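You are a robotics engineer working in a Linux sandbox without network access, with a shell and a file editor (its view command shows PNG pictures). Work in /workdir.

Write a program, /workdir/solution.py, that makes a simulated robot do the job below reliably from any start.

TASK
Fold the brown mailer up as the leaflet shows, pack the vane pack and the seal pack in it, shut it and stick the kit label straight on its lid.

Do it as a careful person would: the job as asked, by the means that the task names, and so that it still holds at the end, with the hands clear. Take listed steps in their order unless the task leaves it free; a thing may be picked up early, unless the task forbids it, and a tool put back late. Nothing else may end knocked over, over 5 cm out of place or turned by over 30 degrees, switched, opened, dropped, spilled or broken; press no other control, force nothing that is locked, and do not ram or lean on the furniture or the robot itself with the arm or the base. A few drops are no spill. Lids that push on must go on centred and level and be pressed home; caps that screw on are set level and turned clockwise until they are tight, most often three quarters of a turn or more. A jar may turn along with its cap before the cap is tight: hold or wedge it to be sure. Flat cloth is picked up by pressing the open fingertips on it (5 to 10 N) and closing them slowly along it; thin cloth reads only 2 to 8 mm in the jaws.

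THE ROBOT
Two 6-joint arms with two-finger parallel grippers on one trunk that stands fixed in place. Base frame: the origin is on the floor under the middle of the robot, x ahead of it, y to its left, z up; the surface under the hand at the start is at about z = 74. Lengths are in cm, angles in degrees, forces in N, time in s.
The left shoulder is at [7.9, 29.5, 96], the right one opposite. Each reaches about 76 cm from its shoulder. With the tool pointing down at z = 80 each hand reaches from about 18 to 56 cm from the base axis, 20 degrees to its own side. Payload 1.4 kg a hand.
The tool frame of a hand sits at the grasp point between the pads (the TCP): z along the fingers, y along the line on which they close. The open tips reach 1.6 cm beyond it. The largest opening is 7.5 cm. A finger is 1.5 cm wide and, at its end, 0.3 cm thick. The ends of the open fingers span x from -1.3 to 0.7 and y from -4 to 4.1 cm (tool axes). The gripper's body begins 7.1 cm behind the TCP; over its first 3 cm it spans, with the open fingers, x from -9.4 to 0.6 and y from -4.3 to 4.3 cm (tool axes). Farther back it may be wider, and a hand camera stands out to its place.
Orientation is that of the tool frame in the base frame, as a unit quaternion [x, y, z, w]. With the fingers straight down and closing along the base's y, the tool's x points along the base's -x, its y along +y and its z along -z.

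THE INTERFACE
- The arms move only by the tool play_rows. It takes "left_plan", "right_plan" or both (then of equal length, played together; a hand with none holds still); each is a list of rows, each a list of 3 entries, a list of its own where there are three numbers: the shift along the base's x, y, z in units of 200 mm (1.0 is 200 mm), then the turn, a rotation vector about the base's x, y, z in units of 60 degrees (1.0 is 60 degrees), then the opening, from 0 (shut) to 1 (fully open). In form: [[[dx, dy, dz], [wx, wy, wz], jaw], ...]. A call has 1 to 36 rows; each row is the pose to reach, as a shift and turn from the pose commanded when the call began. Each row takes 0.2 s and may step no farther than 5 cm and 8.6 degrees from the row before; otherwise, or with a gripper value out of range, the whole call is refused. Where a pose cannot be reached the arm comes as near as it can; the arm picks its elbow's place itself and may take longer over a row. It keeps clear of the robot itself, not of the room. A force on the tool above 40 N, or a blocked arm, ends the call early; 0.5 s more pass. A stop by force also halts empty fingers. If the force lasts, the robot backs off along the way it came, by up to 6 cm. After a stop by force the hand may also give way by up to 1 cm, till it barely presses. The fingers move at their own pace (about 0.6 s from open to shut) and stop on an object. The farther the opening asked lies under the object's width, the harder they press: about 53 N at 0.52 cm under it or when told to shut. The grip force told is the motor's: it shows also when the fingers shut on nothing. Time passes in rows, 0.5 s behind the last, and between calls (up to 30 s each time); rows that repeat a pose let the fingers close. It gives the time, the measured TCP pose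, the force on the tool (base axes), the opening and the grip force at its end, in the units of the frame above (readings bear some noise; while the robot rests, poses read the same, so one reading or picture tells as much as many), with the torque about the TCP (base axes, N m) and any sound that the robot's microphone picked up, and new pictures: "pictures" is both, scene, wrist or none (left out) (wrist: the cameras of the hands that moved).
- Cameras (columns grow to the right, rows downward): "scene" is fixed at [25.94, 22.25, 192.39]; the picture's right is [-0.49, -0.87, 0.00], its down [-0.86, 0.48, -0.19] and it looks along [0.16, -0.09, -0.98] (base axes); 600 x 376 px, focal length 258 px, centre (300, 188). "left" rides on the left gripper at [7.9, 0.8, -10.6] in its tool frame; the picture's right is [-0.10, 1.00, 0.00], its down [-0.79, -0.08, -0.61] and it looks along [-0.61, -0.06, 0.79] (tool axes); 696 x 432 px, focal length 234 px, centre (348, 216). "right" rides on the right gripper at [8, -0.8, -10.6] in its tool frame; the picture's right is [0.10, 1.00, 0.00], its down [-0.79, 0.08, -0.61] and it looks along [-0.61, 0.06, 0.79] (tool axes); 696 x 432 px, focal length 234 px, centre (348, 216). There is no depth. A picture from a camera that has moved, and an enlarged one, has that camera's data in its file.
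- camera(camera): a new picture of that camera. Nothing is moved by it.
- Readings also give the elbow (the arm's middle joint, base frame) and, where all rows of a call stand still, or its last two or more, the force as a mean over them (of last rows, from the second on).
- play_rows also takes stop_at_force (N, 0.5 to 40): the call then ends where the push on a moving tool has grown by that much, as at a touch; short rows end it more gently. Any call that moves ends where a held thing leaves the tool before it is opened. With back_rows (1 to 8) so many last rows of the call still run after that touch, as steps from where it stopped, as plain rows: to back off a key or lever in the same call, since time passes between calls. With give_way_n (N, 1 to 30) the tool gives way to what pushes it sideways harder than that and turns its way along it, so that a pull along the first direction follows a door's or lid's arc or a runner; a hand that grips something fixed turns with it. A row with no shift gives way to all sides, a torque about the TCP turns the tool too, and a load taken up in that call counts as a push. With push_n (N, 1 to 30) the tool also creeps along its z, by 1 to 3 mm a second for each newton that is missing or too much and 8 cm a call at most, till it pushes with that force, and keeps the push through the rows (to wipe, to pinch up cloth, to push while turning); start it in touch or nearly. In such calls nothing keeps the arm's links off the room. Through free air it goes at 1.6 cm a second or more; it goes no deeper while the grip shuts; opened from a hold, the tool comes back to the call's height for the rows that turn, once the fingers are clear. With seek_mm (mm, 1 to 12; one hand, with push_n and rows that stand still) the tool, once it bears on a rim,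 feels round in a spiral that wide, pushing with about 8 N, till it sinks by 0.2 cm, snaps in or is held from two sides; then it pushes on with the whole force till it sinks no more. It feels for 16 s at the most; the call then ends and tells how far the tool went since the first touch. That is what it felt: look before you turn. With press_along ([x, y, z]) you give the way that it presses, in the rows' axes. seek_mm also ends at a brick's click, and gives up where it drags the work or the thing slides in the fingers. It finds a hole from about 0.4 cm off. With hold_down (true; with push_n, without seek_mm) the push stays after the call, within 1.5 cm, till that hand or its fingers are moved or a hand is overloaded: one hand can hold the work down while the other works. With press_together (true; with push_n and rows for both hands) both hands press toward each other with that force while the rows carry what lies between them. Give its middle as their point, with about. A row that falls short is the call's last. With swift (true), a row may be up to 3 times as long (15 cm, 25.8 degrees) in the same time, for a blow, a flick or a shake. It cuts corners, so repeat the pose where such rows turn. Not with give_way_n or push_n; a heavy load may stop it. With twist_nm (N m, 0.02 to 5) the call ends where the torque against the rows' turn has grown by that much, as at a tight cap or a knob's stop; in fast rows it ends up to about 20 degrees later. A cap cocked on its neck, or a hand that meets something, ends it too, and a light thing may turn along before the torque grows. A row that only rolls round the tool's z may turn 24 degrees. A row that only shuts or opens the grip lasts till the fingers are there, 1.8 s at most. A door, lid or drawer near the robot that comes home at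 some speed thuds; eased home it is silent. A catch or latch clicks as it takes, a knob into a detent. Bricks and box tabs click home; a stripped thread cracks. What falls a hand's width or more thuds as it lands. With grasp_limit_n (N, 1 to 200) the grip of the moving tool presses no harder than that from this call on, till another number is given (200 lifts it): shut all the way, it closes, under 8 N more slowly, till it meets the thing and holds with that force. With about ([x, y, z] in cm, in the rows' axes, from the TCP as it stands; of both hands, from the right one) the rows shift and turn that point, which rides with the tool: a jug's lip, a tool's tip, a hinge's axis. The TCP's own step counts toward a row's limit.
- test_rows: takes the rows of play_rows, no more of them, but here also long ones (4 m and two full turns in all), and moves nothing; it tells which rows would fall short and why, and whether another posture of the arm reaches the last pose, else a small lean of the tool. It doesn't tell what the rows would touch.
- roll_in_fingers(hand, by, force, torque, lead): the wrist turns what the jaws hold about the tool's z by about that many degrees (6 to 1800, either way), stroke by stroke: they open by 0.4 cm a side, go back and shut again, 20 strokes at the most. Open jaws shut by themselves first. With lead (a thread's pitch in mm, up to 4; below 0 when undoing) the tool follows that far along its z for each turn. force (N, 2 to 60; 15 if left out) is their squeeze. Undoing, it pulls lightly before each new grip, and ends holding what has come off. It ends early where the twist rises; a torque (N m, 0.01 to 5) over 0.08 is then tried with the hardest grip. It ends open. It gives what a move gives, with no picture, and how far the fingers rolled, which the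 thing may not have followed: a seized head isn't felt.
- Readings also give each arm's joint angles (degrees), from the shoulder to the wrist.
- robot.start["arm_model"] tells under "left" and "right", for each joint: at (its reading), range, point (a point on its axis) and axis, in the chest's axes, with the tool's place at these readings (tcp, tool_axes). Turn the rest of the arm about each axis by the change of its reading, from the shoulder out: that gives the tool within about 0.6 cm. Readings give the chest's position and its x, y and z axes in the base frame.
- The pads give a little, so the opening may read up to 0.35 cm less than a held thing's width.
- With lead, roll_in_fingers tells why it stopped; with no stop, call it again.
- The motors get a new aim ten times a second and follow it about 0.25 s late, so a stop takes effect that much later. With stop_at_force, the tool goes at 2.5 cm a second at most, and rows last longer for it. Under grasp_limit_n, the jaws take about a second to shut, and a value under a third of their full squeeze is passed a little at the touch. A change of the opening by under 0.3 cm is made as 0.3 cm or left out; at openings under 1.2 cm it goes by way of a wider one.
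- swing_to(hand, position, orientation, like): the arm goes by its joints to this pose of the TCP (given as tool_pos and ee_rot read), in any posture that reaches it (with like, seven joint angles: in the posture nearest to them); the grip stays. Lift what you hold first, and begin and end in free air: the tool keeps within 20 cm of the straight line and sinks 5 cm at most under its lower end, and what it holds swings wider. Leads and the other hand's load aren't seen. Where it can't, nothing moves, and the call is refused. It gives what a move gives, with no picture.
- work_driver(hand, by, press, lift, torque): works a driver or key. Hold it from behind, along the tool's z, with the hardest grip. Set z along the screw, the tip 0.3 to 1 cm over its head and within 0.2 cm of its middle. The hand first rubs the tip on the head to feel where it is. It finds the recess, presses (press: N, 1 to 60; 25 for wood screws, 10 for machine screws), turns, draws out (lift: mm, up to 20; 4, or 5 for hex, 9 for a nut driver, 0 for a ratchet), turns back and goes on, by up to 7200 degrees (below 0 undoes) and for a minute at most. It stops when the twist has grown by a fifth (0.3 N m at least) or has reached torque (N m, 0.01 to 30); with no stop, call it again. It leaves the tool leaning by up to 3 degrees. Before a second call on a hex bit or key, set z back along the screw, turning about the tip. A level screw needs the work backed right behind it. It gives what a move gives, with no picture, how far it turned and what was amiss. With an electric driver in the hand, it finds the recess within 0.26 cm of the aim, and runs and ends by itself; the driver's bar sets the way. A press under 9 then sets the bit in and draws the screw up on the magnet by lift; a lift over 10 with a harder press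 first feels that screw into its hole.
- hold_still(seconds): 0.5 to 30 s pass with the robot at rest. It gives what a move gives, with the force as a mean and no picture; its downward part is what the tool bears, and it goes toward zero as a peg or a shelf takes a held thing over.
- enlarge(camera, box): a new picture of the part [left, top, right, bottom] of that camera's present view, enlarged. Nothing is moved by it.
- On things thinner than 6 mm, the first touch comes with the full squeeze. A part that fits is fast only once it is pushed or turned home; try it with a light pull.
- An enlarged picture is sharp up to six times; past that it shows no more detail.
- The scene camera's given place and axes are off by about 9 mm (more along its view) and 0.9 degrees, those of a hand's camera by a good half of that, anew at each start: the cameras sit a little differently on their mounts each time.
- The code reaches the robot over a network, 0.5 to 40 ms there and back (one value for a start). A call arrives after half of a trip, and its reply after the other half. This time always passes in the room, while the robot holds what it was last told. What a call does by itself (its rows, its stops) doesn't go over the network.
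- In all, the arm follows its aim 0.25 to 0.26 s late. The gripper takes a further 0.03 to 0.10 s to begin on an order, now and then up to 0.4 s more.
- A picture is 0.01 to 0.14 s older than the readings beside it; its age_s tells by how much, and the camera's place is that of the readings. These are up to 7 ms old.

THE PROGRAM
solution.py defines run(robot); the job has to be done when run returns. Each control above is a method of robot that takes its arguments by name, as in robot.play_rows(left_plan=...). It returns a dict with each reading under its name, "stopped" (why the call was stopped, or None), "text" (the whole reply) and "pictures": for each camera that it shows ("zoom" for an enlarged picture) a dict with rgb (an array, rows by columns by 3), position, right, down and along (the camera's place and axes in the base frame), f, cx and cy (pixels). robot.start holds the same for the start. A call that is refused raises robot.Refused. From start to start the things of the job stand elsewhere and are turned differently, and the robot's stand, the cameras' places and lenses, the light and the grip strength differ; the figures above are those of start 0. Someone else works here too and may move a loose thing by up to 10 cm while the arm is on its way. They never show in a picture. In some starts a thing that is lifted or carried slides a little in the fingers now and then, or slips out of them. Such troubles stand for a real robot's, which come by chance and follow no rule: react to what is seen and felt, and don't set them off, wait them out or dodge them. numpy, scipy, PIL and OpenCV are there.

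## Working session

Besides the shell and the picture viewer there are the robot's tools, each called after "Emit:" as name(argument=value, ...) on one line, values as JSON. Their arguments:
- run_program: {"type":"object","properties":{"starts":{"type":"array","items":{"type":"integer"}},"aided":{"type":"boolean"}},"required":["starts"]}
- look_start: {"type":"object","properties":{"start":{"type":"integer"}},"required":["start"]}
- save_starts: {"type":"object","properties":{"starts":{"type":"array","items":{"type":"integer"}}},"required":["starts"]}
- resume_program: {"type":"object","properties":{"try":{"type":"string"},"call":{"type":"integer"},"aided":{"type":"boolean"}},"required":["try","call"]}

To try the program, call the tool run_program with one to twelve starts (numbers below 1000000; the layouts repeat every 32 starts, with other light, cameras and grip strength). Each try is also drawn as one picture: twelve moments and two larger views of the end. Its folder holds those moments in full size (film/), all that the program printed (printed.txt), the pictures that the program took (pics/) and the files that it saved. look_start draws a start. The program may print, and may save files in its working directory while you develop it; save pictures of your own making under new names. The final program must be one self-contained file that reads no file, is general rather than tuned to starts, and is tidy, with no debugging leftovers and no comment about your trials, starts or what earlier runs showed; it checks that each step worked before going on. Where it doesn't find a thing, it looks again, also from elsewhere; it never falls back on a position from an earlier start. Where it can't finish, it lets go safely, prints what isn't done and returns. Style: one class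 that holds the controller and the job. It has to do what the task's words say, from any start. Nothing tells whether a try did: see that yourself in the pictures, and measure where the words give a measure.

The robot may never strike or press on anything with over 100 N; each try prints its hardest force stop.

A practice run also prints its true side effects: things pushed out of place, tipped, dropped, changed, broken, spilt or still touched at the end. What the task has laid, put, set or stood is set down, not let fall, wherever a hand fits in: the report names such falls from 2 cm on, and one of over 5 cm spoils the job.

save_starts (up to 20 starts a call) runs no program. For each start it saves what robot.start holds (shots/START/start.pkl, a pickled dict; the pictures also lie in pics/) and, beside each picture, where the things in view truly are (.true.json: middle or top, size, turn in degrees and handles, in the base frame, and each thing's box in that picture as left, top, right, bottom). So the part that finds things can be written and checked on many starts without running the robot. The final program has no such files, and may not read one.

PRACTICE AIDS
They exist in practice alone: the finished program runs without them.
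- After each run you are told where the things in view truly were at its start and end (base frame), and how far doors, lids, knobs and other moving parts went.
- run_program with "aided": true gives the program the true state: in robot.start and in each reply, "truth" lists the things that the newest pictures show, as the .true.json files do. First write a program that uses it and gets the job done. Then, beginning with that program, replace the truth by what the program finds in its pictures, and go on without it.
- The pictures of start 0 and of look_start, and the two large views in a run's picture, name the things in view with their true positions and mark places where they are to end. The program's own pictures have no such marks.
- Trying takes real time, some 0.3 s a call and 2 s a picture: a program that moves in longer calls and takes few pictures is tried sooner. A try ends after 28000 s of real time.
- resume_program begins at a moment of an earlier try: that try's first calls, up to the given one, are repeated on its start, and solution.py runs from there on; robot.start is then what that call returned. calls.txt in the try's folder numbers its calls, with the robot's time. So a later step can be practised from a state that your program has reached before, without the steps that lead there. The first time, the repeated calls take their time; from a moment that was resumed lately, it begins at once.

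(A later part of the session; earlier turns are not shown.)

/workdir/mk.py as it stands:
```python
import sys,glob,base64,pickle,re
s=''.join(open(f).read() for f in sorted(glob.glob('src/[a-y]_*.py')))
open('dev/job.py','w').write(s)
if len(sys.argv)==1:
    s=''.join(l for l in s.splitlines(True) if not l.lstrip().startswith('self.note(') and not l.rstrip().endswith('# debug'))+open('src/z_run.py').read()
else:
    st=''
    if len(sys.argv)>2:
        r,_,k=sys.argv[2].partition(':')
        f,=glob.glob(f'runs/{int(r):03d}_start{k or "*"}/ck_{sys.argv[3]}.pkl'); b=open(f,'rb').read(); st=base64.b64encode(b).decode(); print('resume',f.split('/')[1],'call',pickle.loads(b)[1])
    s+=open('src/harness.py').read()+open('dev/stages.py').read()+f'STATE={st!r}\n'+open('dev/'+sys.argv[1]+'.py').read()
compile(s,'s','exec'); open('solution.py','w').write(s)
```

```bash
cd /workdir && cat src/g_fold.py
```

```text
    # ------------------------------------------------------------------ folding

    @staticmethod
    def spring(angle, length):
        """The moment (N cm) with which a crease of some length resists being folded to an angle."""
        return 0.046 * length * min(angle, 0.48 * angle + 5)

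    def plane(self, outward, along, camera, aside=0.0):
        """A maker of poses in the upright plane that leads from the box at a heading, `along` to its left.

        The flat of the fingers faces the box, the camera is to the plane's left (1) or right (-1), and
        the hand leans toward the camera by `aside`. The maker takes the place (out, up) of the point of
        the fingers that touches, how far the hand tilts outward, the force (out, up), and how far that
        point lies from the fingers' end.
        """
        origin, axes = self.box_frame()
        out = axes @ (*polar(outward), 0)
        left = np.cross(UP, out)
        upright = turn(*-camera * aside * out) @ axes @ tool_axes(outward - 90 * camera)

        def at(place, tilt, force=(0, 0), up=0.0, jaw=0.0, face=1):
            tilted = turn(*tilt * left)
            touch = origin + along * left + place[0] * out + place[1] * UP
            tip = touch + tilted @ (face * (0.3 + 0.21 * up) * out - up * UP)
            return self.pose(tip, tilted @ upright, jaw, force[0] * out + force[1] * UP)
        return at

    @staticmethod
    def astride(at, outer, inner, force):
        """The pose in a plane that has the two fingertips at two places."""
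        across = np.subtract(outer, inner)
        return at(np.add(outer, inner) / 2, -heading(across), force, jaw=np.linalg.norm(across) / JAW_SPAN, face=0)

    def hold(self, hand, pose):
        """Press the mailer to the table."""
        self.move(step=0.7, **{hand: [self.shifted(pose, 0), pose]})

    def hinge(self, name):
        """A point of a panel's crease and the axis about which it folds, in the base frame."""
        panel = PANELS[name]
        point, axes = self.on_panel(panel.parent, (*panel.crease, CARD / 2))
        return point, axes @ (panel.outward[1], -panel.outward[0], 0)

    def bear(self, hand, name, bent, angle, seconds):
        """Hold a panel at an angle until its crease has taken a set; `bent` gives the hand's pose for an angle."""
        if self.rehearsal is not None:
            return
        point, axis = self.hinge(name)
        aim = angle
        for pause in (0.5, 0.1 * seconds, 0.2 * seconds, 0.3 * seconds)[:2 + int(seconds) // 10]:
            self.wait(max(pause, 0.5))
            got, wanted = (np.cross(axis, tip - point) for tip in (self.fingertip(hand), self.tip_of(bent(angle))))
            aim = np.clip(aim + heading((got @ wanted, np.cross(got, wanted) @ axis)), angle - 30, angle + 25)
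            self.push(hand, [bent(aim)], 0.5)
        self.wait(max(0.4 * seconds, 0.5))

    @staticmethod
    def chain_end(crease, widths, angles):
        """Where (out, up) a row of panels ends when each is bent by an angle against the one before."""
        return (crease, 0) + sum(polar(angle, width) for angle, width in zip(np.cumsum(angles), widths))

    def lag(self, hand):
        """How far a fingertip is from where it should be: it runs ahead when nothing bears its force."""
        return 0 if self.rehearsal is not None else np.linalg.norm(self.fingertip(hand) - self.tip_of(self.goal[hand]))

    def pry(self, hand, name, along, held):
        """Raise the free edge of the front wall or the flap by friction, so far that it stays off the table.

        The other hand holds the card down `held` cm behind that edge.
        """
        way, other = PANELS[name].outward[1], OTHER[hand]
        crease, edge = way * PANELS[name].crease[1], max(way * y for _, y in PANELS[name].outline)
        length = 2 * max(x for x, _ in PANELS[name].outline)
        at = self.plane(90 * way, along, way, 8)
        hold = self.box_pose((along, way * (edge - held), CARD), 0, (0, -43 * way), force=-18 * UP)

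        def bent(angle, press, off=0.0):
            force = polar(angle + 90, self.spring(angle, length) / (edge - crease)) if angle else (0, -2.5)
            return at((crease + off, 0.2) + polar(angle, edge - crease), -5 - 0.15 * angle, force - polar(angle, press))

        self.approach(**{hand: at((edge + 1, 2), -5), other: self.shifted(hold, 2 * UP)})
        self.hold(other, hold)
        for _ in range(3):
            if self.catch_edge(hand, at, edge, 12):
                self.push(hand, [bent(angle, np.interp(angle, (20, 50), (12, 8))) for angle in range(0, 46, 5)], 0.7)
                self.wait(2)
            self.note('pried', hand)
            risen = self.lag(hand) < 2.5
            if risen:
                self.push(hand, [bent(32, 7), bent(20, 3), bent(16, 0, 1.5), at((edge + 1.5, 3), -5)])
                break
            self.push(hand, [self.shifted(self.goal[hand], 3 * UP), at((edge + 1.5, 4), -5), at((edge + 1, 2), -5)], 1.5)
        self.withdraw(other, 3)
        self.creased(name, 22 * risen)
        self.check(risen, f'the fingertip has slipped off the {name}')

    def fold_pose(self, at, crease, radius, length, angle, tilt):
        """The fingertip on the outer face of a panel that is bent to an angle."""
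        return at((crease, CARD / 2) + polar(angle, radius) + polar(angle - 90, CARD / 2), tilt,
                  (polar(angle + 90) - polar(angle, 0.2)) * self.spring(angle, length) / radius)

    def raise_lid(self):
        """Pinch the flap and draw the lid up, taut, so that it is the back wall that bends."""
        at = self.plane(90, 0, 1, 10)
        on_bottom = self.box_pose((0, 3, CARD), 0, (0, -40), force=-18 * UP)

        def drawn(angle, pull=10, jaw=0.0, beyond=0.0):
            end = self.chain_end(6.15, (6.5, 14.7 + beyond), (angle, 0.2 * angle))
            force = polar(1.15 * angle, pull) + polar(1.15 * angle + 90, self.spring(angle, 19) / 21 * (pull > 0))
            return at(end, min(90 - 1.2 * angle, 60), force, jaw=jaw, face=0)

        self.approach(left=at((33, 2.5), 60, jaw=0.45, face=0), right=self.shifted(on_bottom, 2 * UP))
        self.hold('right', on_bottom)
        self.move(step=1.5, left=[at(place, 60, jaw=0.45, face=0) for place in ((31, 2.1), (27.4, 2))])
        self.creased('flap', 0)
        self.pinch('left', 'flap')
        self.move(step=1.5, left=[drawn(angle) for angle in range(10, 71, 10)])
        self.wait(6)
        self.note('70', 'left', 'right')
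        self.move(step=1.5, left=[drawn(60, 6), drawn(50, 3), drawn(40, 0)])
        self.move(dwell=2, left=drawn(40, 0, 0.6))
        self.move(left=drawn(40, 0, 0.6, 6), right=self.shifted(on_bottom, 2 * UP))
        self.creased('back', 36)
        self.creased('flap', 12)
        self.note('let go', 'left')

    def raise_back_wall(self):
        """Reach in under the lid and over-fold the back wall."""
        at = self.plane(90, 0, 1, 10)
        on_bottom = self.box_pose((0, -3.5, CARD), 0, (0, -46), force=-18 * UP)
        self.approach(left=at((30, 5), 66), right=self.shifted(on_bottom, 2 * UP))
        self.hold('right', on_bottom)

        def bent(angle, share=1.0):
            return self.fold_pose(at, 6.15, 4.8, 19 * share, angle, np.clip(140 - angle, 25, 68))

        self.move(step=2, left=[at((28, 3), 68), at((16, 2), 68)])
        self.move(step=1, left=[at((11, 2), 68), bent(45, 0.5)])
        self.note('under', 'left')
        self.move(step=0.8, left=[bent(angle) for angle in range(55, 86, 10)])
        self.move(step=0.8, left=[bent(angle) for angle in range(95, 150, 9)])
        self.bear('left', 'back', bent, 148, 25)
        self.move(step=1.2, left=[bent(angle, (angle - 85) / 80) for angle in range(135, 84, -10)] + [at((12, 6), 50), at((18, 12), 30)])
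        self.note('done', 'left')
        self.withdraw('right', 10)
        for name, angle in (('back', 88), ('lid', 0), ('left back ear', -18), ('right back ear', -18)):
            self.creased(name, angle, 5)
        self.creased('flap', 12)

    def raise_front_wall(self):
        """Push the front wall up by its edge, then over-fold it."""
        at, leant = self.plane(-90, -2.6, -1, 20), self.plane(-90, -1, -1, 33)
        hold = self.box_pose((4.5, 1.7, 0.6), 180, (44, -6), force=-17 * UP)
        self.approach(left=at((13.5, 2.6), 12, up=1.5), right=self.shifted(hold, 2 * UP))
        self.hold('right', hold)

        def bent(angle, share=1.0):
            return self.fold_pose(leant, 6.15, 5, 19 * share, angle, np.interp(angle, (75, 120), (22, 35)))

        self.push('left', [
            at((6.15, 0) + polar(angle, 6.5), tilt, polar(angle + 90, 0.14 * (angle - 20)) - polar(angle, press), up=1.5)
            for angle, tilt, press in ((25, 12, 2), (25, 12, 6), (33, 12, 6), (41, 12, 5), (50, 14, 4), (60, 17, 3), (70, 20, 2))]
            )
        for angle in range(79, 150, 10):  # debug
            self.push('left', [bent(angle)])  # debug
            self.note(f'front {angle}', 'left', 'right')
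        self.bear('left', 'front', bent, 147, 25)
        self.push('left', [bent(angle, (angle - 85) / 80) for angle in range(135, 84, -10)] + [at((9, 6), 20), at((9, 10), 10)], 1.2)
        self.note('done', 'left', 'right')
        self.withdraw('right', 10)
        for name, angle in (('front', 87), ('left front ear', -14), ('right front ear', -14)):
            self.creased(name, angle, 5)

    def push(self, hand, poses, step=0.8):
        """Lead one hand through some poses while the other, which holds the mailer down, braces against it."""
        hold = self.goal[OTHER[hand]]
        braced = [hold._replace(force=hold.force * UP - pose.force * (0.65, 0.65, 0)) for pose in poses]
        self.move(step, **{hand: poses, OTHER[hand]: braced})

    def fold_ear(self, hand, end):
        """Swing an ear in and almost against its wall, so that it stays across the bottom."""
        name = f'{hand} {"back" if end > 0 else "front"} ear'

        def bent(angle, share=0.8, **place):
            return self.ear_pose(hand, end, angle, share, **place)

        start = min(self.angle(name), -16)
        self.push(hand, [bent(start - 18, 0, radius=7, height=3), bent(start - 20, 0)]
                  + [bent(angle) for angle in np.linspace(start, 150, 12)], 1.1)
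        self.bear(hand, name, bent, 156, 10)
        self.push(hand, [bent(angle, (angle - 90) / 100) for angle in range(140, 79, -15)] + [bent(60, 0)], 1.5)
        self.note('ear', hand)
        self.creased(name, 90)

    def grip_front(self, hand, other):
        """Pinch the front wall at a hand's own end and press it down, while the other hand goes to a pose."""
        side = -SIDE[hand]
        grip = self.box_pose((6 * side, -6.15, 4.3), 90 + 90 * side, (35 * side, 0), 0.6)
        self.approach(**{hand: self.shifted(grip, -4.5 * grip.axes[:, 2]), OTHER[hand]: other})
        self.move(step=1.5, **{hand: grip})
        self.pinch(hand, 'front')
        self.move(step=0.5, **{hand: grip._replace(jaw=0.0, force=-14 * UP)})

    def release_front(self, hand):
        self.move(step=0.5, **{hand: self.shifted(self.goal[hand], 0)})
        self.move(dwell=2, **{hand: self.goal[hand]._replace(jaw=0.6)})
        self.withdraw(hand, 5)

    def ear_pose(self, hand, end, angle, share=0.0, radius=4.3, height=1.4):
        """The fingertip low on the outer face of the front (-1) or back (1) ear on a hand's side."""
        side, (angles, rolls, outward, backward) = -SIDE[hand], EAR_POSES[end]
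        along, normal = (np.r_[polar(way), 0] * (side, -end, 1) for way in (angle, angle - 90))
        tip = (9.5 * side, 6.15 * end, height) + radius * along + (0.5 + 0.3 * abs(normal[0])) * normal
        return self.box_pose(tip, 90 + side * np.interp(angle, angles, rolls),
                             (side * np.interp(angle, angles, outward), np.interp(angle, angles, backward)),
                             force=-normal * share * self.spring(angle + 15, 6) / radius)

    def square_back_wall(self, hand):
        """Nudge the back wall upright: short of its set, a creased panel stays wherever it is put."""
        self.push(hand, [self.box_pose((-SIDE[hand] * x, y, 3.5), 90, (-SIDE[hand] * 62, -3))
                         for x, y in ((12.5, 4), (12.5, 10), (8.7, 10), (8.7, 8), (8.7, 6.6), (8.7, 6.6), (8.7, 8.5), (13, 8.5))], 1.3)
        self.note('squared', hand)
        self.creased('back', 88, 3)

    def curl_side(self, hand):
        """Raise the free edge of a side flap by friction and curl it up, so that it stays off the table."""
        at = self.plane(90 + 90 * SIDE[hand], 0, SIDE[hand], 12)

        def curled(angle):
            outer = 0.3 * angle
            end = self.chain_end(9.8, (6.86, 6.64), (outer, angle - outer))
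            return at(end + (0, 0.2), np.interp(angle, (35, 100), (-5, 20)),
                      polar(angle + 90, 0.015 * angle) - polar(angle, np.interp(angle, (10, 40, 90), (8, 6.5, 1.5))),
                      np.interp(angle, (45, 90), (0, 1.5)))

        self.creased(hand + ' top', 0)
        for _ in range(5):
            self.push(hand, [at((24.5, 4), -5), at((24.3, 1.5), -5)], 3)
            if self.catch_edge(hand, at, 23.3, 8):
                self.push(hand, [curled(angle) for angle in range(5, 50, 7)], 0.7)
                self.note('47', hand, cam=hand)
                if self.lag(hand) < 1.2:
                    break
            self.push(hand, [self.shifted(self.goal[hand], 2 * UP)])
        else:
            raise RuntimeError(f'the {hand} flap does not rise')
        self.push(hand, [curled(angle) for angle in range(55, 106, 10)], 1)
        self.wait(1.5)
        self.push(hand, [at((20, 9), 30), at((25, 6), 45), at((23, 1.5), 55)], 2)
        self.note('curled', hand, cam=hand)
        self.creased(hand + ' top', 42)

    def roll_side(self, hand):
        """Get under a curled side flap, raise it and roll it over the ears between the jaws, till its tabs drop in."""
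        at = self.plane(90 + 90 * SIDE[hand], 0, SIDE[hand], 25)

        def raised(angle):
            return self.fold_pose(at, 9.8, 5, 12.5, angle, 55)

        def astride(outer, inner, force):
            return self.astride(at, outer, inner, force)

        def rolled(bend):
            inner = self.chain_end(9.8, (6.67, 0.68, 4.4), (90, bend / 2, bend / 2)) + polar(bend, 0.3)
            return astride((9.95, min(5.2, inner[1])), inner, (-4, -3 * np.sin(np.radians(bend))))

        def pinched(width, height=1.4, force=(-1, 0)):
            return astride((9.9, height), (9.9 - width, height), force)

        self.push(hand, [at((19, 1.2), 55), at((15.2, 1.1), 55)] + [raised(angle) for angle in range(22, 93, 10)], 1)
        self.push(hand, [astride((11.2, 5.3), (10, 7.5), (-3.5, 0)), astride((11, 5.4), (9, 9.5), (-3, 0))]
                  + [rolled(bend) for bend in range(40, 141, 10)]
                  + [pinched(width, height, (-3, -4)) for width, height in ((4.2, 2), (3.2, 1.3), (2.6, 1.3))])
        self.note('rolled', hand, cam=hand)
        clicks = self.clicks
        self.push(hand, [pinched(1.2)] * 4)
        self.note('1.2', hand, cam=hand)
        for width in (0.95, 0.8, 1.05, 0.9, 0.65):
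            self.push(hand, [pinched(1.6)] * 2 + [pinched(1.6, 2.7)] * 2 + [pinched(width, 2.7)] * 5)
            self.note(f'{width}', hand, cam=hand)
            self.push(hand, [pinched(width, 1.2, (-1, -10))] * 3, 0.4)
            self.note('dragged', hand, cam=hand)
            if self.clicks > clicks + 1:
                break
        self.push(hand, [pinched(1.5)] * 2 + [pinched(2.6, force=(0, 0)), at((9.3, 8.5), 0, jaw=0.35, face=0)], 1.5)
        self.push(hand, [at((9, 9), 50, up=1.5)], 2)
        self.push(hand, [at((8.7, 6.8), 50, (0, -force), up=1.5) for force in (0, 6, 12, 12, 12, 0)] + [at((9, 9.5), 50, up=1.5)])
        self.note('pressed', hand, cam=hand)
        for part, sprung in (('outer', 51), ('top', 53), ('inner', 62)):
            self.creased(f'{hand} {part}', *((89.6, 2) if self.clicks > clicks else (sprung,)))

    def fold_side(self, hand):
        """Curl the side flap on a hand's side up, unless it is, and roll it over the ears."""
        at = self.plane(90 + 90 * SIDE[hand], 0, SIDE[hand], 12)
        if self.angle(hand + ' top') + self.angle(hand + ' inner') + self.angle(hand + ' outer') < 30:
            self.grip_front(OTHER[hand], at((24.5, 4), -5))
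            self.curl_side(hand)
        else:
            self.grip_front(OTHER[hand], at((25, 3), 55))
        self.roll_side(hand)
        self.release_front(OTHER[hand])
        self.creased('front', 89, 3)

    def catch_edge(self, hand, at, edge, force):
        """Slide a fingertip over the table against an edge of the card; return whether the edge stops it.

        The push grows slowly, since a fingertip that jerks over the table hops on to the card.
        """
        self.trim(hand)
        self.push(hand, [at((edge + 0.8 * max(1 - press / 4, 0), 0.2), -5, (-press, -np.interp(press, (4, 12), (2.5, 3.5))))
                         for press in (*np.arange(0, 6, 0.5), *range(6, force + 1))], 0.7)
        self.note('caught', hand, cam=None)
        return self.lag(hand) < force / 6

    def fold_back(self):
        """Pry the front wall off the table while the card is flat, then stand the back wall up, with the lid on it."""
        if self.angle('front') < 10:
            self.pry('right', 'front', -2.6, 13.5)
            self.look()
            self.check(self.angle('front') >= 10, 'the front wall has not stayed up')
        if self.angle('back') < 22:
            if self.angle('flap') < 12:
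                self.pry('left', 'flap', 0, 15)
            self.raise_lid()
        self.raise_back_wall()

    def turn_in_ears(self, hand):
        """Turn in both ears on a hand's side."""
        self.grip_front(OTHER[hand], self.ear_pose(hand, -1, min(self.angle(hand + ' front ear'), -16) - 18, 0, 7, 3))
        self.fold_ear(hand, -1)
        self.push(hand, [self.box_pose((-17.5 * SIDE[hand], y, 3), 90, (-52 * SIDE[hand], -10)) for y in (0, 9)], 3)
        self.fold_ear(hand, 1)
        self.square_back_wall(hand)
        self.push(hand, [self.box_pose((-15 * SIDE[hand], 0, 2), 90, (-52 * SIDE[hand], -3))]
                  + [self.ear_pose(hand, -1, angle) for angle in (45, 70, 100, 100, 60)], 2)
        self.withdraw(hand, 5)
        self.release_front(OTHER[hand])

    def ears_are_in(self, hand):
        return all(72 < self.angle(f'{hand} {end} ear') < 125 for end in ('front', 'back'))

    def side_is_locked(self, hand):
        return self.angle(hand + ' outer') > 80 and self.angle(hand + ' top') + self.angle(hand + ' inner') > 150
```

```bash
cd /workdir && cat src/h_shut.py src/i_label.py src/j_job.py src/z_run.py; cat dev/stages.py dev/x25.py dev/x22.py; cat s.sh v.sh ed.py
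```

```text
    # ------------------------------------------------------------------ shutting the lid

    def shut_lid(self, hand):
        """Take the lid's front crease between the jaws, lead the flap in behind the front wall, and press the lid home.

        The other hand backs the box; it is the flap's spring against the front wall that keeps the lid shut.
        """
        side, other, rest = -SIDE[hand], OTHER[hand], self.angle('flap')
        at = self.plane(-90, 0, side, 30)
        backing = self.box_pose((0, 6.9, 4.6), 90 + 68 * side, (-51 * side, 20))

        def crease(angle):
            return (-6.15, 6.65) + polar(90 - angle, 11.95)

        def on_flap(angle, bend):
            return crease(angle) + polar(90 - angle - bend, 3.6) + polar(180 - angle - bend, 0.15)

        def on_lid(angle, back=3.6):
            return crease(angle) + polar(-90 - angle, back) + polar(180 - angle, 0.15)

        def bending(angle, bend):
            tip = on_flap(angle, bend)
            return self.astride(at, tip, tip - (5.5, 0), polar(heading((-6.15, 6.65) - tip), 0.17 * max(bend - rest, 0)))

        def wedge(angle, bend=116, push=7):
            return self.astride(at, on_flap(angle, bend), on_lid(angle, np.interp(angle, (10, 35), (2.2, 3.6))),
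                                polar(-90 - angle, push) + polar(-angle, self.spring(angle, 17.4) / 11))

        def pressed(angle, force):
            return self.astride(at, on_lid(angle) + polar(0.5 * angle - 45, 7), on_lid(angle), (0, -force))

        def backed(poses, step=0.7):
            outward = self.box_frame()[1][:, 1]
            self.move(step, **{hand: poses, other: [backing._replace(force=-outward * max(pose.force @ outward - 1, 0)) for pose in poses]})

        self.approach(**{hand: self.shifted(bending(0, rest), 3 * UP), other: self.shifted(backing, self.box_frame()[1] @ (0, 2.5, 0))})
        self.trim(hand, other)
        backed([bending(0, rest)])
        self.note('touch', hand, other)
        backed([bending(12 * share, rest + share * (116 - rest)) for share in np.linspace(0.2, 1, 5)])
        self.note('bent', hand, other)
        backed([wedge(angle) for angle in range(14, 39, 6)])
        self.note('38', hand, other)
        backed([wedge(angle) for angle in range(44, 63, 6)])
        self.note('62', hand, other)
        backed([wedge(68, 114), wedge(73, 110, 5)])
        self.note('73', hand, other)
        backed([pressed(73, 4), pressed(80, 6), pressed(86, 7), pressed(91, 10)])
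        self.note('90', hand, other)
        self.move(**{other: self.shifted(backing, self.box_frame()[1] @ (0, 2.5, 0))})
        self.wait(20)
        self.note('90', hand)
        self.withdraw(hand, 8)
        self.note('off', hand)
        self.creased('lid', 89, 3)
        self.creased('flap', 91, 1)

    def crease_flap(self):
        """Pinch the flap from above and turn it far forward while the lid leans back, so that the flap stays bent."""
        at, start = self.plane(90, -3, -1, 45), (self.angle('flap'), -self.angle('lid'))
        bend, lean, rest = 118, 52, 64

        def bent(angle, back, jaw=0.0, radius=3.0):
            return at((6.15, 6.65) + polar(90 - back, 11.95) + polar(90 - back + angle, radius), back - angle, jaw=jaw, face=0)

        self.grip_front('left', bent(*start, 0.8, 7.5))
        self.push('right', [bent(*start, 0.8)], 1.5)
        self.pinch('right', 'flap')
        self.push('right', [bent(*angles) for angles in np.linspace(start, (bend, lean), 11)[1:]], 1.2)
        self.wait(5)
        self.note('bent', 'right')
        self.push('right', [bent(*angles) for angles in np.linspace((bend, lean), (rest, -8), 6)[1:]], 1.2)
        self.push('right', [bent(rest, 0)] + [bent(rest, 0, 0.5)] * 3 + [bent(rest, 0, 0.5, 8)], 2)
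        self.note('let go', 'right')
        self.release_front('left')
        self.creased('flap', rest)
        self.creased('lid', 0, 5)

    def fold_wing(self, hand):
        """Sweep a wing forward with one finger, then pinch it flat to the lid, so that it stays turned in."""
        side = -SIDE[hand]

        def swept(angle, share=1.0, radius=4.3, width=5.5):
            along, normal = (np.r_[polar(way), 0] * (side, -1, 0) for way in (angle, angle - 90))
            lean = share * np.interp(angle, (0, 30, 60, 90, 120), (0, 1.7, 2, 1.2, 0)) + polar(self.angle('lid'), 5.35)[1]
            tip = (8.7 * side, 6.2 - lean + width / 2, 12) + radius * along + 0.5 * normal
            force = share * self.spring(angle, 11) / radius * -normal * (1, angle < 90, 0)
            return self.box_pose(tip, 90 - 90 * side, (60 * side, -4), width / JAW_SPAN, force)

        self.creased(hand + ' wing', self.angle(hand + ' wing'))
        self.grip_front(OTHER[hand], swept(-25, 0, 8))
        self.push(hand, [swept(-25, 0)] + [swept(angle) for angle in range(0, 31, 15)], 1)
        self.note('30', hand)
        self.push(hand, [swept(angle) for angle in range(45, 61, 15)], 1)
        self.note('60', hand)
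        self.push(hand, [swept(angle) for angle in range(75, 106, 15)], 1)
        self.note('105', hand)
        self.push(hand, [swept(120, width=5), swept(135, width=4.3), swept(150, 0.5, width=3.2)], 1)
        self.push(hand, [swept(176, 0, 3.6, 0.6)._replace(jaw=0.0)] * 3)
        self.wait(3)
        self.note('flat', hand)
        pinched = self.opening(hand) > 0.45
        self.push(hand, [swept(150, 0, width=3.2), swept(120, 0, width=5), swept(90, 0), swept(60, 0, 6)], 1.5)
        self.release_front(OTHER[hand])
        self.note('wing', hand)
        self.creased(hand + ' wing', 97 if pinched else 45)

    # ------------------------------------------------------------------ the label

    def label_pose(self, place, grip, shift, slope, jaw=0.0):
        """The right hand's pose on the loose end of a label that lies at (x, y, yaw).

        `grip` tells how far the fingers point aside of the label's length, and their roll. The pinched end is
        shifted, and turned by the rotation vector `slope`, in the label's axes.
        """
        aside, roll = grip
        axes = turn(z=place[2])
        tip = (*place[:2], TABLE) + axes @ np.add((-3.6, -2.4 * np.sign(aside), 0), shift)
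        return self.pose(tip, axes @ turn(*slope) @ turn(z=aside) @ turn(y=90) @ turn(z=roll), jaw)

    def label_pick(self, place, grip, tilt, way):
        """The poses, beside the label and on it, in which the open jaws take it from the feeder."""
        slope = (*polar(grip[0] + 90, tilt), 0)
        return [self.label_pose(place, grip, (*polar(way, -back), LABEL[2] + 0.1), slope, 0.36) for back in (3.2, 0)]

    def plan_label_pick(self):
        """The flattest way in which the right hand can take the label: the arguments for label_pick."""
        place, options = self.things['label'], []
        for aside, roll, tilt in product(range(-90, 91, 15), (-90, 90), range(15, 51, 5)):
            if aside * np.sign(roll) > 45:
                continue
            for way in (0, 90 * np.sign(aside)):
                poses = self.label_pick(place, (aside, roll), tilt, way)
                balls = [self.balls('right', pose) for pose in poses]
                ease = min(*(self.margin('right', pose) / 4 for pose in poses),
                           *((self.room_at(centres) - radii)[2 * len(FINGER_BALLS):].min() for centres, radii in balls))
                options.append((12 * min(ease, 1.5) + min(ease, 4) - tilt - 0.08 * abs(aside), (aside, roll), tilt, way))
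        return max(options)[1:]

    def pick_label(self, plan):
        """Pinch the label's loose end and peel it off the feeder."""
        place = self.things['label']
        beside, on = self.label_pick(place, *plan)
        self.travel(right=beside)
        self.trim('right')
        self.check(self.label_shift(place, LABEL[2], 1.5) is not None, 'the label is not where it was')
        self.move(step=1, right=on)
        self.move(dwell=4, right=on._replace(jaw=0.0))
        self.put_back = partial(self.return_label, beside, on)
        self.note('pinched', 'right')
        back = np.r_[polar(place[2], -1), 0]
        self.move(step=0.8, right=[self.shifted(self.goal['right'], back + height * UP) for height in (3, 9)])

    def return_label(self, beside, on):
        """Lay the held label back on the feeder."""
        self.travel(7.0, right=self.shifted(on, 9 * UP)._replace(jaw=0.0))
        self.move(step=0.8, right=on._replace(jaw=0.0))
        self.move(step=0.8, right=[on] * 4 + [beside])

    def label_goal(self):
        """The label's place (x, y, yaw) on the lid."""
        origin, axes = self.box_frame()
        return np.r_[(origin + axes @ (2, 0.15, 0))[:2], self.model['box'][2] + 90]

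    def label_shift(self, place, height, within, slope=0.0):
        """How far (x, y, yaw) the label is from a place; None if it doesn't show within so many cm of it.

        `height` is that of its far edge, from which it slopes up.
        """
        def plane(x, y):
            along = (x - place[0]) * polar(place[2])[0] + (y - place[1]) * polar(place[2])[1]
            return height + (LABEL[0] / 2 - along) * np.tan(np.radians(slope))

        if self.rehearsal is not None:
            return np.zeros(3)
        size = (polar(slope, LABEL[0])[0], LABEL[1], plane)
        for camera in ('scene', *HANDS):
            picture = self.picture(camera, (*place[:2], TABLE + height) if camera == 'scene' else None, 26)
            found, score = self.find_rectangle(picture, place, 2 * within, size, self.whiteness)
            shift = found + (*polar(place[2], (LABEL[0] - size[0]) / -2), 0) - place
            shift[2] = wrap(shift[2], 180)
            print('label', camera, shift, score)  # debug
            if score > 0.33 and np.linalg.norm(shift[:2]) < within and abs(shift[2]) < 10 * within:
                return shift
        return None

    def laid(self, place, grip, slope, lift=0.0, jaw=0.0):
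        """The pose that holds the label's end up, so that it slopes down to the lid with its far edge in place."""
        ahead, height = (8.6, LID_TOP + lift) - polar(-slope, 8.55)
        return self.label_pose(place, grip, (ahead, 0, height), (0, 22, 0), jaw)

    def stick_label(self, grip):
        """Lay the held label on the lid, far edge first, and hold it down while the fingers leave it."""
        place = self.label_goal()
        self.travel(7.0, right=self.laid(place, grip, 33, 2))
        self.trim('right')
        if self.has_moved():
            self.locate(self.picture('scene', self.box_frame()[0], 66))
        goal = self.label_goal()
        self.note('hover', 'right')
        shift = self.label_shift(place, LID_TOP + 2, 4, 33)
        place = goal if shift is None else goal - shift * (np.abs(shift) > (1.5, 1.5, 12))
        for last in (False, False, True):
            self.move(step=0.8, right=self.laid(place, grip, 33, 2))
            self.move(step=0.5, right=[self.laid(place, grip, slope) for slope in (33, 26, 20, 14, 9)])
            self.note('laid', 'right')
            shift = self.label_shift(goal, LID_TOP, 3, 7)
            if last or shift is None or (np.abs(shift) < (0.5, 0.5, 2)).all():
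                break
            self.move(step=0.8, right=[self.laid(place, grip, 20), self.laid(place, grip, 33), self.laid(place, grip, 33, 2)])
            place = place - shift
        self.travel(left=self.dab_pose('left', 2, 3, 3))
        self.move(step=0.6, left=[self.dab_pose('left', 2, 3), self.dab_pose('left', 2, 3, force=8)])
        self.put_back = None
        self.note('held', 'right', 'left')
        loose = self.laid(place, grip, 9, 0.6, 0.2)
        self.move(dwell=3, right=loose)
        self.move(step=0.5, right=self.shifted(loose, -4 * loose.axes[:, 2]))
        self.move(right=self.shifted(self.goal['right'], 5 * UP))
        self.move(step=1, left=self.dab_pose('left', 2, 3, 2))

    def dab_pose(self, hand, x, y, lift=0.0, force=0.0):
        """A fingertip on or over a point of the shut lid."""
        origin, axes = self.box_frame()
        return self.pose(origin + axes @ (x, y, LID_TOP + lift), tool_axes(0, (-5, 25 * SIDE[hand])), force=-force * UP)

    def press_label(self):
        """Press the label on all over, from its far edge to the near one."""
        self.travel(left=self.dab_pose('left', 2, 4.2, 2))
        for y in np.linspace(4.4, -4.1, 7):
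            self.move(step=0.8, left=[self.dab_pose('left', x, y, *press) for x in (2, -0.6, 4.6)
                                      for press in ((1.2, 0), (0, 0), (0, 8), (0, 8), (0, 0), (1.2, 0))])
        self.withdraw('left', 5)

    def label_lid(self):
        """Turn the mailer to suit the grip that the feeder allows, and bring the label over."""
        self.find('label')
        plan = self.plan_label_pick()
        print('plan', plan)  # debug
        self.arrange(partial(self.stick_label, plan[0]), (43, 9, -18 - plan[0][0]))
        self.pick_label(plan)
        self.stick_label(plan[0])
        self.park('right')

    def is_labelled(self):
        return self.label_shift(self.label_goal(), LID_TOP, 2.5) is not None

    # ------------------------------------------------------------------ the job

    def back_off(self):
        """After a trouble: put back what is carried, let go of the card and draw both hands clear."""
        put_back, self.put_back = self.put_back, None
        if put_back:
            with suppress(*self.troubles):
                put_back()
        for hand in HANDS:
            with suppress(*self.troubles):
                width = self.opening(hand) + 1.5 * (self.opening(hand) > 0.1)
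                self.move(dwell=2, **{hand: self.shifted(self.goal[hand], 0)._replace(jaw=min(width / JAW_SPAN, 1))})
                self.withdraw(hand, 5)

    def achieve(self, what, done, moves, usual=None, tries=4):
        """Make some moves until a look shows that they have worked; `usual` is the mailer's place for them."""
        self.undone = what
        while not done():
            self.check(tries, 'it has not worked in several tries')
            tries -= 1
            try:
                if usual:
                    self.arrange(moves, usual)
                moves()
            except self.troubles as trouble:
                print(f'Trouble with {what}: {trouble}.')
                self.back_off()
            self.look()

    def clear_packs(self):
        for name in sorted(PACKS, key=lambda name: -self.things[name][1]):
            self.achieve(f'putting the {name} aside', partial(self.is_aside, name), partial(self.put_aside, name))

    def fold_up(self):
        """Make a box of the blank."""
        self.achieve('raising the back wall', lambda: self.angle('back') > 72, self.fold_back, BACK_PLACE, 12)
        self.achieve('raising the front wall', lambda: self.angle('front') > 72, self.raise_front_wall, FRONT_PLACE)
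        for hand in HANDS:
            self.achieve(f'turning in the {hand} ears', partial(self.ears_are_in, hand),
                         partial(self.turn_in_ears, hand), FRONT_PLACE)
            self.achieve(f'locking the {hand} side', partial(self.side_is_locked, hand),
                         partial(self.fold_side, hand), FRONT_PLACE, 6)
            for name in ('front', 'back', *(f'{hand} {part}' for part in ('outer', 'top', 'inner', 'front ear', 'back ear'))):
                self.creased(name, 89.6, 0.3)

    def fill_and_shut(self):
        """Pack both packs, turn the flap and the wings in, and shut the lid."""
        for name in ('vane pack', 'seal pack'):
            self.achieve(f'packing the {name}', lambda: self.packed_at(name) is not None, partial(self.pack, name), tries=6)
        self.achieve('creasing the flap', lambda: self.angle('flap') > 50, self.crease_flap, FLAP_PLACE)
        for hand in HANDS:
            self.achieve(f'turning in the {hand} wing', lambda: self.angle(hand + ' wing') > 84,
                         partial(self.fold_wing, hand), FRONT_PLACE)
        self.achieve('shutting the lid', lambda: self.angle('lid') > 83, partial(self.shut_lid, 'left'), FRONT_PLACE)

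    def work(self):
        """Do the whole job, or as much of it as can be done."""
        try:
            self.survey()
            self.clear_packs()
            self.fold_up()
            self.fill_and_shut()
            self.achieve('sticking the label on', self.is_labelled, self.label_lid)
            self.press_label()
        except self.troubles as trouble:
            print(f'Not done: {self.undone}, and all after it ({trouble}).')
            self.back_off()
        with suppress(*self.troubles):
            self.park()


def run(robot):
    MailerJob(robot).work()
def key(what): return '_'.join(w for w in what.split() if w not in('the','in','wall','pack','on','turning','putting','raising','locking','sticking','creasing','shutting'))
class Stop(BaseException): pass
def whole(j,last=None):
    """the job with a checkpoint after every look and step"""
    if not hasattr(j,'passed'): j.passed=[]; j.looks=0
    achieve,look,survey=j.achieve,j.look,j.survey
    def ach(what,*a,**k):
        if what in j.passed: return
        print('=====',what,f"clock {j.readings['clock']:.0f}"); achieve(what,*a,**k); j.passed.append(what); checkpoint(j,key(what))
        if key(what)==last: raise Stop
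    def lk():
        if j.rehearsal is not None: return
        look(); j.looks+=1; t=j.robot.truth
        for i,p in enumerate(j.__dict__.pop('pictures')): overlay(j,p,f'look{j.looks:02d}_{i}.jpg')
        b=t['brown mailer']; e=j.model['box']-(*b['centre'][:2],b['yaw']); e[2]=wrap(e[2])
        print(f"LOOK {j.looks} #{j.robot.n} box {j.model['box'].round(1)} err {e.round(1)}",*[f"{short(n)}={j.angle(n):.0f}/{t[TN[n]]['now']:.0f}" for n in TN if TN[n] in t and (abs(j.angle(n)-t[TN[n]]['now'])>4 or (j.spread.get(n,0)>1 and abs(j.angle(n))>4))])
        checkpoint(j,f'look{j.looks}')
    def sur():
        if 'survey' in j.passed: return
        survey(); j.passed.append('survey'); print('things',j.things); checkpoint(j,'survey')
    j.achieve,j.look,j.survey=ach,lk,sur
    if 'putting the vane pack aside' in j.passed and 'putting the seal pack aside' in j.passed: j.clear_packs=lambda:None
    try: j.work()
    except Stop: pass
    j.note('END')
def experiment(j):
    for n in ('left top','left inner'): j.model[n][0]=0; j.spread.pop(n,0)
    j.tries=0
    f=j.raise_front_wall
    def once():
        f()
        if j.rehearsal is None: j.look(); raise Stop
    j.raise_front_wall=once
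    whole(j,'front')
def experiment(j): whole(j)
#!/bin/bash
# summary of a run folder: steps, troubles
for d in runs/$1*/; do echo "$d $(tail -1 $d/out.txt)"; grep -E "^=====|^Trouble|^Not done|^EXC|^LOOK" $d/out.txt | sed -E 's/^===== (putting|raising|turning in|locking|packing|creasing|shutting|sticking) the /\n/; s/ clock / @/; s/^LOOK ([0-9]+).*/L\1/; s/^Trouble with [^:]*: /!/' | tr '\n' ' ' | sed -E 's/  +/ | /g' | cut -c1-${2:-1500}; echo; done
#!/bin/bash
# v.sh run_start from_pattern nlines [width]
grep -v "^CHECKPOINT\|^stray 0" runs/$1/out.txt | grep -A${3:-20} -m1 -- "$2" | sed -E "s/ tilt 0//; s/  +/ /g; s/\[ /[/g; s/ \]/]/g; s/; the commanded pose is now the measured one//; s/ (${5:-zzz})=[-0-9?\/]+//g" | cut -c1-${4:-200}
import glob
def rep(old,new):
    fs=[f for f in glob.glob('/workdir/src/*.py') if old in open(f).read()]
    assert len(fs)==1 and open(fs[0]).read().count(old)==1,(old[:60],fs)
    s=open(fs[0]).read(); open(fs[0],'w').write(s.replace(old,new))
def put(text):
    """replace (or append to file given by last use) methods by name"""
    import re
    for m in re.finditer(r'(?ms)^((?:    @staticmethod\n)?    def (\w+)\(.*?)(?=^    @staticmethod|^    def |\Z)',text):
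        body,name=m.group(1).rstrip()+'\n',m.group(2)
        for f in sorted(glob.glob('/workdir/src/[a-y]_*.py')):
            s=open(f).read(); k=re.search(r'(?ms)^(?:    @staticmethod\n)?    def '+name+r'\(.*?\n(?=\n    @staticmethod|\n    def |\n+    # ---|\n*\Z)',s)
            if k: open(f,'w').write(s[:k.start()]+body+s[k.end():]); break
        else:
            f=put.file; s=open(f).read().rstrip()+'\n\n'+body; open(f,'w').write(s); print('added',name,'to',f)
put.file='/workdir/src/g_fold.py'
def drop(*names):
    import re
    for name in names:
        for f in sorted(glob.glob('/workdir/src/[a-y]_*.py')):
            s=open(f).read(); k=re.search(r'(?ms)^(?:    @staticmethod\n)?    def '+name+r'\(.*?\n(?=\n    @staticmethod|\n    def |\n+    # ---|\n*\Z)',s)
            if k: open(f,'w').write(s[:k.start()].rstrip('\n')+'\n'+s[k.end():]); break
        else: print('no',name)
```

```bash
cd /workdir && sed -i '1a class Refused(Exception): pass' mk.py && python mk.py x25 98:3 look12 && ./v.sh 098_start3 "===== raising the front" 40 260; ls runs | tail -8
```

```text
resume 098_start3 call 299
===== raising the front wall clock 413
place [43. 0. -90.] 3.637815334685806
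422 #288 pinch flap front=26 back=86 flap=14 lbe=-15 rbe=-15 box [39.0, 0.1] -1.0 l [-0.08 6.92 20.98] want [-0. 6.8 21.13] F [0.81 -1.39 1.] w 0.2
scan left top 13.0 -20 97.3
scan front 26.0 20 12.1
LOOK 12 #298 box [42.1 -0.5 -90.2] err [0.1 -0.2 -0.2] front=26/26 back=84/84 flap=15/14 lbe=-16/-15 lt=-20/-0 li=23/-0 rbe=-16/-15
493 #315 done front=51 back=81 flap=14? lbe=-15? rbe=-14 box [44.1, -0.8] -99.0 l [-2.68 -9.29 10.] want [-2.6 -9.3 9.95] F [-2.19 -2.01 -1.] w 0.0 r [3.95 0.92 0.48] want [4.5 1.7 0.6] F [-0.2 -0.3 15.5] w 0.0
scan front 87.0 50 101.6
scan flap 15.0 0 10.5
scan right front ear -14.0 0 1.3
scan left front ear -14.0 0 0.5
LOOK 13 #323 box [44.1 -0.9 -98.9] err [0. -0.1 0.1] front=51/51 back=81/81 flap=13/14 lbe=-16/-15 lt=-20/-0 li=22/-0 rbe=-16/-14
place None 4.042146455718976
559 #340 done front=48 back=81 flap=14? lbe=-14? rbe=-14 box [44.1, -0.7] -99.0 l [-2.57 -9.37 9.86] want [-2.6 -9.3 9.95] F [-2.51 -4.64 -1.1] w 0.0 r [4.12 1.08 0.44] want [4.5 1.7 0.6] F [-0.01 -0.61 15.7] w 0.0
scan front 87.0 50 118.6
scan right front ear -14.0 -10 0.2
LOOK 14 #348 box [44.2 -0.9 -99.] err [0.1 -0.2 -0.] front=48/48 back=81/81 flap=14/14 lfe=-14/0 lbe=-16/-14 lt=-20/-0 li=22/-0 rbe=-16/-14
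place None 4.032130752052
624 #365 done front=50 back=81 flap=14? lbe=-14? rbe=-14 box [44.1, -0.7] -99.0 l [-2.52 -9.45 10.03] want [-2.6 -9.3 9.95] F [-1.33 -1.83 -0.1] w 0.0 r [4.07 1.07 0.47] want [4.5 1.7 0.6] F [-0.7 -1.33 15.8] w 0.0
scan front 87.0 50 109.3
scan left front ear -14.0 0 0.3
scan right front ear -14.0 -10 0.1
LOOK 15 #373 box [44.2 -1. -99.1] err [0.1 -0.3 -0.1] front=50/50 back=80/81 flap=14/14 lbe=-16/-14 lt=-19/-0 li=21/-0 rbe=-16/-14
place None 4.015315915057824
688 #390 done front=51 back=81 flap=14? lbe=-14? rbe=-14 box [44.1, -0.7] -99.0 l [-2.52 -9.31 10.07] want [-2.6 -9.3 9.95] F [-1.78 -4.03 -1.6] w 0.0 r [4.84 1.3 0.43] want [4.5 1.7 0.6] F [2.35 -3.27 19.4] w 0.0
scan front 87.0 50 102.7
scan right front ear -14.0 0 2.2
scan left front ear -14.0 0 0.2
LOOK 16 #398 box [44.2 -0.9 -99.3] err [0. -0.2 -0.3] front=51/51 back=80/81 flap=14/14 lbe=-16/-14 lt=-19/-0 li=21/-0 rbe=-16/-14
Not done: raising the front wall, and all after it (it has not worked in several tries).
708 #405 END front=51? back=81? flap=14? lbe=-14? rbe=-14 box [44.2, -0.7] -99.0
real 841 cpu 77
097_start2
097_start3
097_start8
098_start0
098_start2
098_start3
098_start4
099_start4
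```

Emit:
resume_program(try="098_start3", call=299, aided=true)

```text
start 3: the program ran to its end; ended at 508 s after 41 calls; force stops 0; side effects: none; picture: runs/100_start3/film.png
truly, at the start (base frame, cm): brown mailer middle [41.6, 1.1, 74.1], turned -24.0 degrees; vane pack middle [36.5, 34.0, 74.9], turned -152.0 degrees; brown mailer inside top [41.8, 1.5, 74.3], turned -24.0 degrees; seal pack middle [53.9, 39.1, 74.8], turned -122.0 degrees; kit label middle [29.6, -37.2, 81.5], turned -76.0 degrees; label feeder middle [32.8, -36.4, 77.7], turned -76.0 degrees; brown mailer left back ear middle [34.2, 14.6, 74.1], turned to 0.0 degrees (shut 90.0, open 0.0); brown mailer left inner wall middle [23.2, 9.3, 74.1], turned to 0.0 degrees (shut 90.0, open 0.0); brown mailer left wall top middle [26.4, 7.9, 74.1], turned to 0.0 degrees (shut 90.0, open 0.0); brown mailer left lid wing middle [39.0, 22.8, 74.1], turned to 0.0 degrees (shut 90.0, open 0.0); brown mailer left outer wall middle [29.7, 6.4, 74.1], turned to 0.0 degrees (shut 90.0, open 0.0); brown mailer back wall middle [45.4, 9.7, 74.1], turned to -0.0 degrees (shut 90.0, open 0.0); brown mailer left front ear middle [26.7, -2.4, 74.1], turned to -0.0 degrees (shut 90.0, open 0.0); brown mailer lid middle [49.2, 18.2, 74.1], turned to -0.0 degrees (shut 90.0, open 0.0); brown mailer tuck flap middle [52.8, 26.3, 74.1], turned to -0.0 degrees (shut 90.0, open 0.0); brown mailer front wall middle [37.8, -7.4, 74.1], turned to 0.0 degrees (shut 90.0, open 0.0)
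truly, at the end (base frame, cm): brown mailer middle [42.4, -0.1, 74.1], turned -93.0 degrees; vane pack middle [40.0, 54.3, 74.9], turned -180.0 degrees; brown mailer inside top [42.8, -0.2, 74.3], turned -93.0 degrees; seal pack middle [28.2, 54.5, 74.8], turned 180.0 degrees; kit label middle [29.6, -37.2, 81.5], turned -76.0 degrees; label feeder middle [32.8, -36.4, 77.7], turned -76.0 degrees; brown mailer right inner wall middle [41.5, -20.3, 74.2], turned to -0.0 degrees (shut 90.0, open 0.0); brown mailer left inner wall middle [43.4, 20.1, 74.2], turned to -0.0 degrees (shut 90.0, open 0.0); brown mailer right wall top middle [41.6, -16.8, 74.2], turned to 0.2 degrees (shut 90.0, open 0.0); brown mailer right front ear middle [34.8, -11.9, 77.2], turned to -17.0 degrees (shut 90.0, open 0.0); brown mailer left front ear middle [36.0, 12.3, 77.2], turned to -17.0 degrees (shut 90.0, open 0.0); brown mailer left wall top middle [43.2, 16.5, 74.2], turned to -0.0 degrees (shut 90.0, open 0.0); brown mailer right lid wing middle [49.5, -11.6, 86.6], turned to 0.1 degrees (shut 90.0, open 0.0); brown mailer right outer wall middle [41.8, -13.2, 74.2], turned to 0.1 degrees (shut 90.0, open 0.0); brown mailer left outer wall middle [43.1, 12.9, 74.2], turned to 0.0 degrees (shut 90.0, open 0.0); brown mailer left lid wing middle [50.6, 10.6, 86.6], turned to 0.2 degrees (shut 90.0, open 0.0)
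truly, parts that move: brown mailer left back ear turns from 90 (shut) to 0 (open) degrees: 0 at the start, -30 to 0.3 on the way, -14.5 at the end; brown mailer left inner wall turns from 90 (shut) to 0 (open) degrees: 0 at the start, 0 to 0 on the way, -0 at the end; brown mailer left wall top turns from 90 (shut) to 0 (open) degrees: 0 at the start, 0 to 0 on the way, -0 at the end; brown mailer left lid wing turns from 90 (shut) to 0 (open) degrees: 0 at the start, 0 to 0.2 on the way, 0.2 at the end; brown mailer left outer wall turns from 90 (shut) to 0 (open) degrees: 0 at the start, 0 to 0.2 on the way, 0 at the end; brown mailer back wall turns from 90 (shut) to 0 (open) degrees: -0 at the start, -0.1 to 147.5 on the way, 83.2 at the end; brown mailer left front ear turns from 90 (shut) to 0 (open) degrees: -0 at the start, -33.8 to 0.1 on the way, -17 at the end; brown mailer lid turns from 90 (shut) to 0 (open) degrees: -0 at the start, -5.8 to 7 on the way, 0 at the end
```

```bash
cd /workdir && cat runs/100_start3/out.txt | sed -E "s/ tilt 0//; s/  +/ /g; s/\[ /[/g" | cut -c1-260; ls runs/100_start3 runs/100_start3/pics | head -60
```

```text
===== raising the front wall clock 441
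here [42.15 -0.55 -90.17] 2.8
stray 0.0
455 #306 front 79 front=81 back=83 flap=14? lbe=-15? rbe=-15 box [42.4, -0.1] -93.0 l [-2.22 -6.35 5.05] want [-1. -7.53 4.91] F [2.11 -1.79 -2.8 ] w 0.0 r [4.68 1.31 0.45] want [4.5 1.7 0.6] F [2.6 1.31 14.2 ] w 0.0
456 #308 front 89 front=92 back=83 flap=14? lbe=-15? rbe=-15 box [42.4, -0.1] -93.0 l [-2.21 -5.45 5.04] want [-1. -6.66 5.01] F [-1.98 -5.51 2.3 ] w 0.0 r [4.68 1.3 0.47] want [4.5 1.7 0.6] F [0.89 2.8 14.2 ] w 0.0
457 #310 front 99 front=103 back=83 flap=14? lbe=-15? rbe=-15 box [42.4, -0.1] -93.0 l [-2.18 -4.7 4.93] want [-1. -5.78 4.97] F [-3.38 -5.51 3.9 ] w 0.0 r [4.69 1.28 0.45] want [4.5 1.7 0.6] F [0.39 4.5 12.9 ] w 0.0
458 #312 front 109 front=114 back=83 flap=14? lbe=-15? rbe=-15 box [42.4, -0.1] -93.0 l [-2.16 -3.91 4.66] want [-1. -4.92 4.77] F [0.21 -3.7 2. ] w 0.0 r [4.67 1.31 0.47] want [4.5 1.7 0.6] F [1.99 3.51 13. ] w 0.0
459 #314 front 119 front=126 back=83 flap=14? lbe=-15? rbe=-15 box [42.4, -0.1] -93.0 l [-2.12 -3.2 4.12] want [-1. -4.1 4.42] F [-1.59 -2.2 5.8 ] w 0.0 r [4.67 1.32 0.47] want [4.5 1.7 0.6] F [-0.11 2.4 13.5 ] w 0.0
460 #316 front 129 front=136 back=83 flap=14? lfe=-2 lbe=-15? rfe=-2 rbe=-15 box [42.4, -0.1] -93.0 l [-2.08 -2.67 3.61] want [-1. -3.37 3.96] F [-2.38 -5.51 8.7 ] w 0.0 r [4.7 1.37 0.44] want [4.5 1.7 0.6] F [2.2 -0.19 15.2 ] w 0.0
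461 #318 front 139 front=141 back=83 flap=14? lfe=-12 lbe=-15? rfe=-12 rbe=-15 box [42.4, -0.1] -93.0 l [-2.09 -2.5 3.19] want [-1. -2.72 3.37] F [-2.28 -6.01 11. ] w 0.0 r [4.42 0.83 0.44] want [4.5 1.7 0.6] F [1.41 -2.1 15.1 ] w 0.0
462 #320 front 149 front=147 back=83 flap=14? lfe=-26 lbe=-15 rfe=-26 rbe=-15 box [42.4, -0.1] -93.0 l [-2.02 -2.32 2.71] want [-1. -2.19 2.68] F [-4.67 -10.01 19.9 ] w 0.0 r [4.25 0.79 0.43] want [4.5 1.7 0.6] F [0.4 -0.8 17.1] w 0.0
496 #331 done front=88 back=83 flap=14? lfe=-17 lbe=-14 rfe=-17 rbe=-14 box [42.4, -0.1] -93.0 l [-2.59 -9.31 10.03] want [-2.6 -9.3 9.95] F [-0.1 -1. -0.7] w 0.0 r [4.26 1.22 0.48] want [4.5 1.7 0.6] F [-0.9 -1.2 14.4] w 0.0
drift False [0.08 -0.07 -0.01 0.12 -0.18 0.34 9. -0.08 0.06 0.01] [0.09 -0.37 0.4 -0.42 0.05 0.32 9. -0.01 0.06 -0.02]
LOOK 13 #338 box [42.5 -0.4 -92.5] err [0.1 -0.3 0.5] front=88/88 back=84/83 flap=15/14 lfe=-16/-17 lbe=-16/-14 rfe=-16/-17 rbe=-16/-14
CHECKPOINT look13 call 339 clock 508.3
508 #340 END front=88? back=83? flap=14? lfe=-17 lbe=-14? rfe=-17 rbe=-14? box [42.4, -0.1] -93.0
real 70 cpu 4
runs/100_start3:
calls.txt
ck_look13.pkl
film
film.png
look13_0.jpg
look13_1.jpg
look13_2.jpg
out.txt
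pics
printed.txt
solution.py

runs/100_start3/pics:
342_scene.json
342_scene.png
343_zoom.json
343_zoom.png
347_scene.json
347_scene.png
349_scene.json
349_scene.png
351_scene.json
351_scene.png
353_scene.json
353_scene.png
355_scene.json
355_scene.png
357_scene.json
357_scene.png
359_scene.json
359_scene.png
361_scene.json
361_scene.png
373_scene.json
373_scene.png
376_zoom.json
376_zoom.png
378_left.json
378_left.png
380_right.json
380_right.png
382_scene.json
382_scene.png
```

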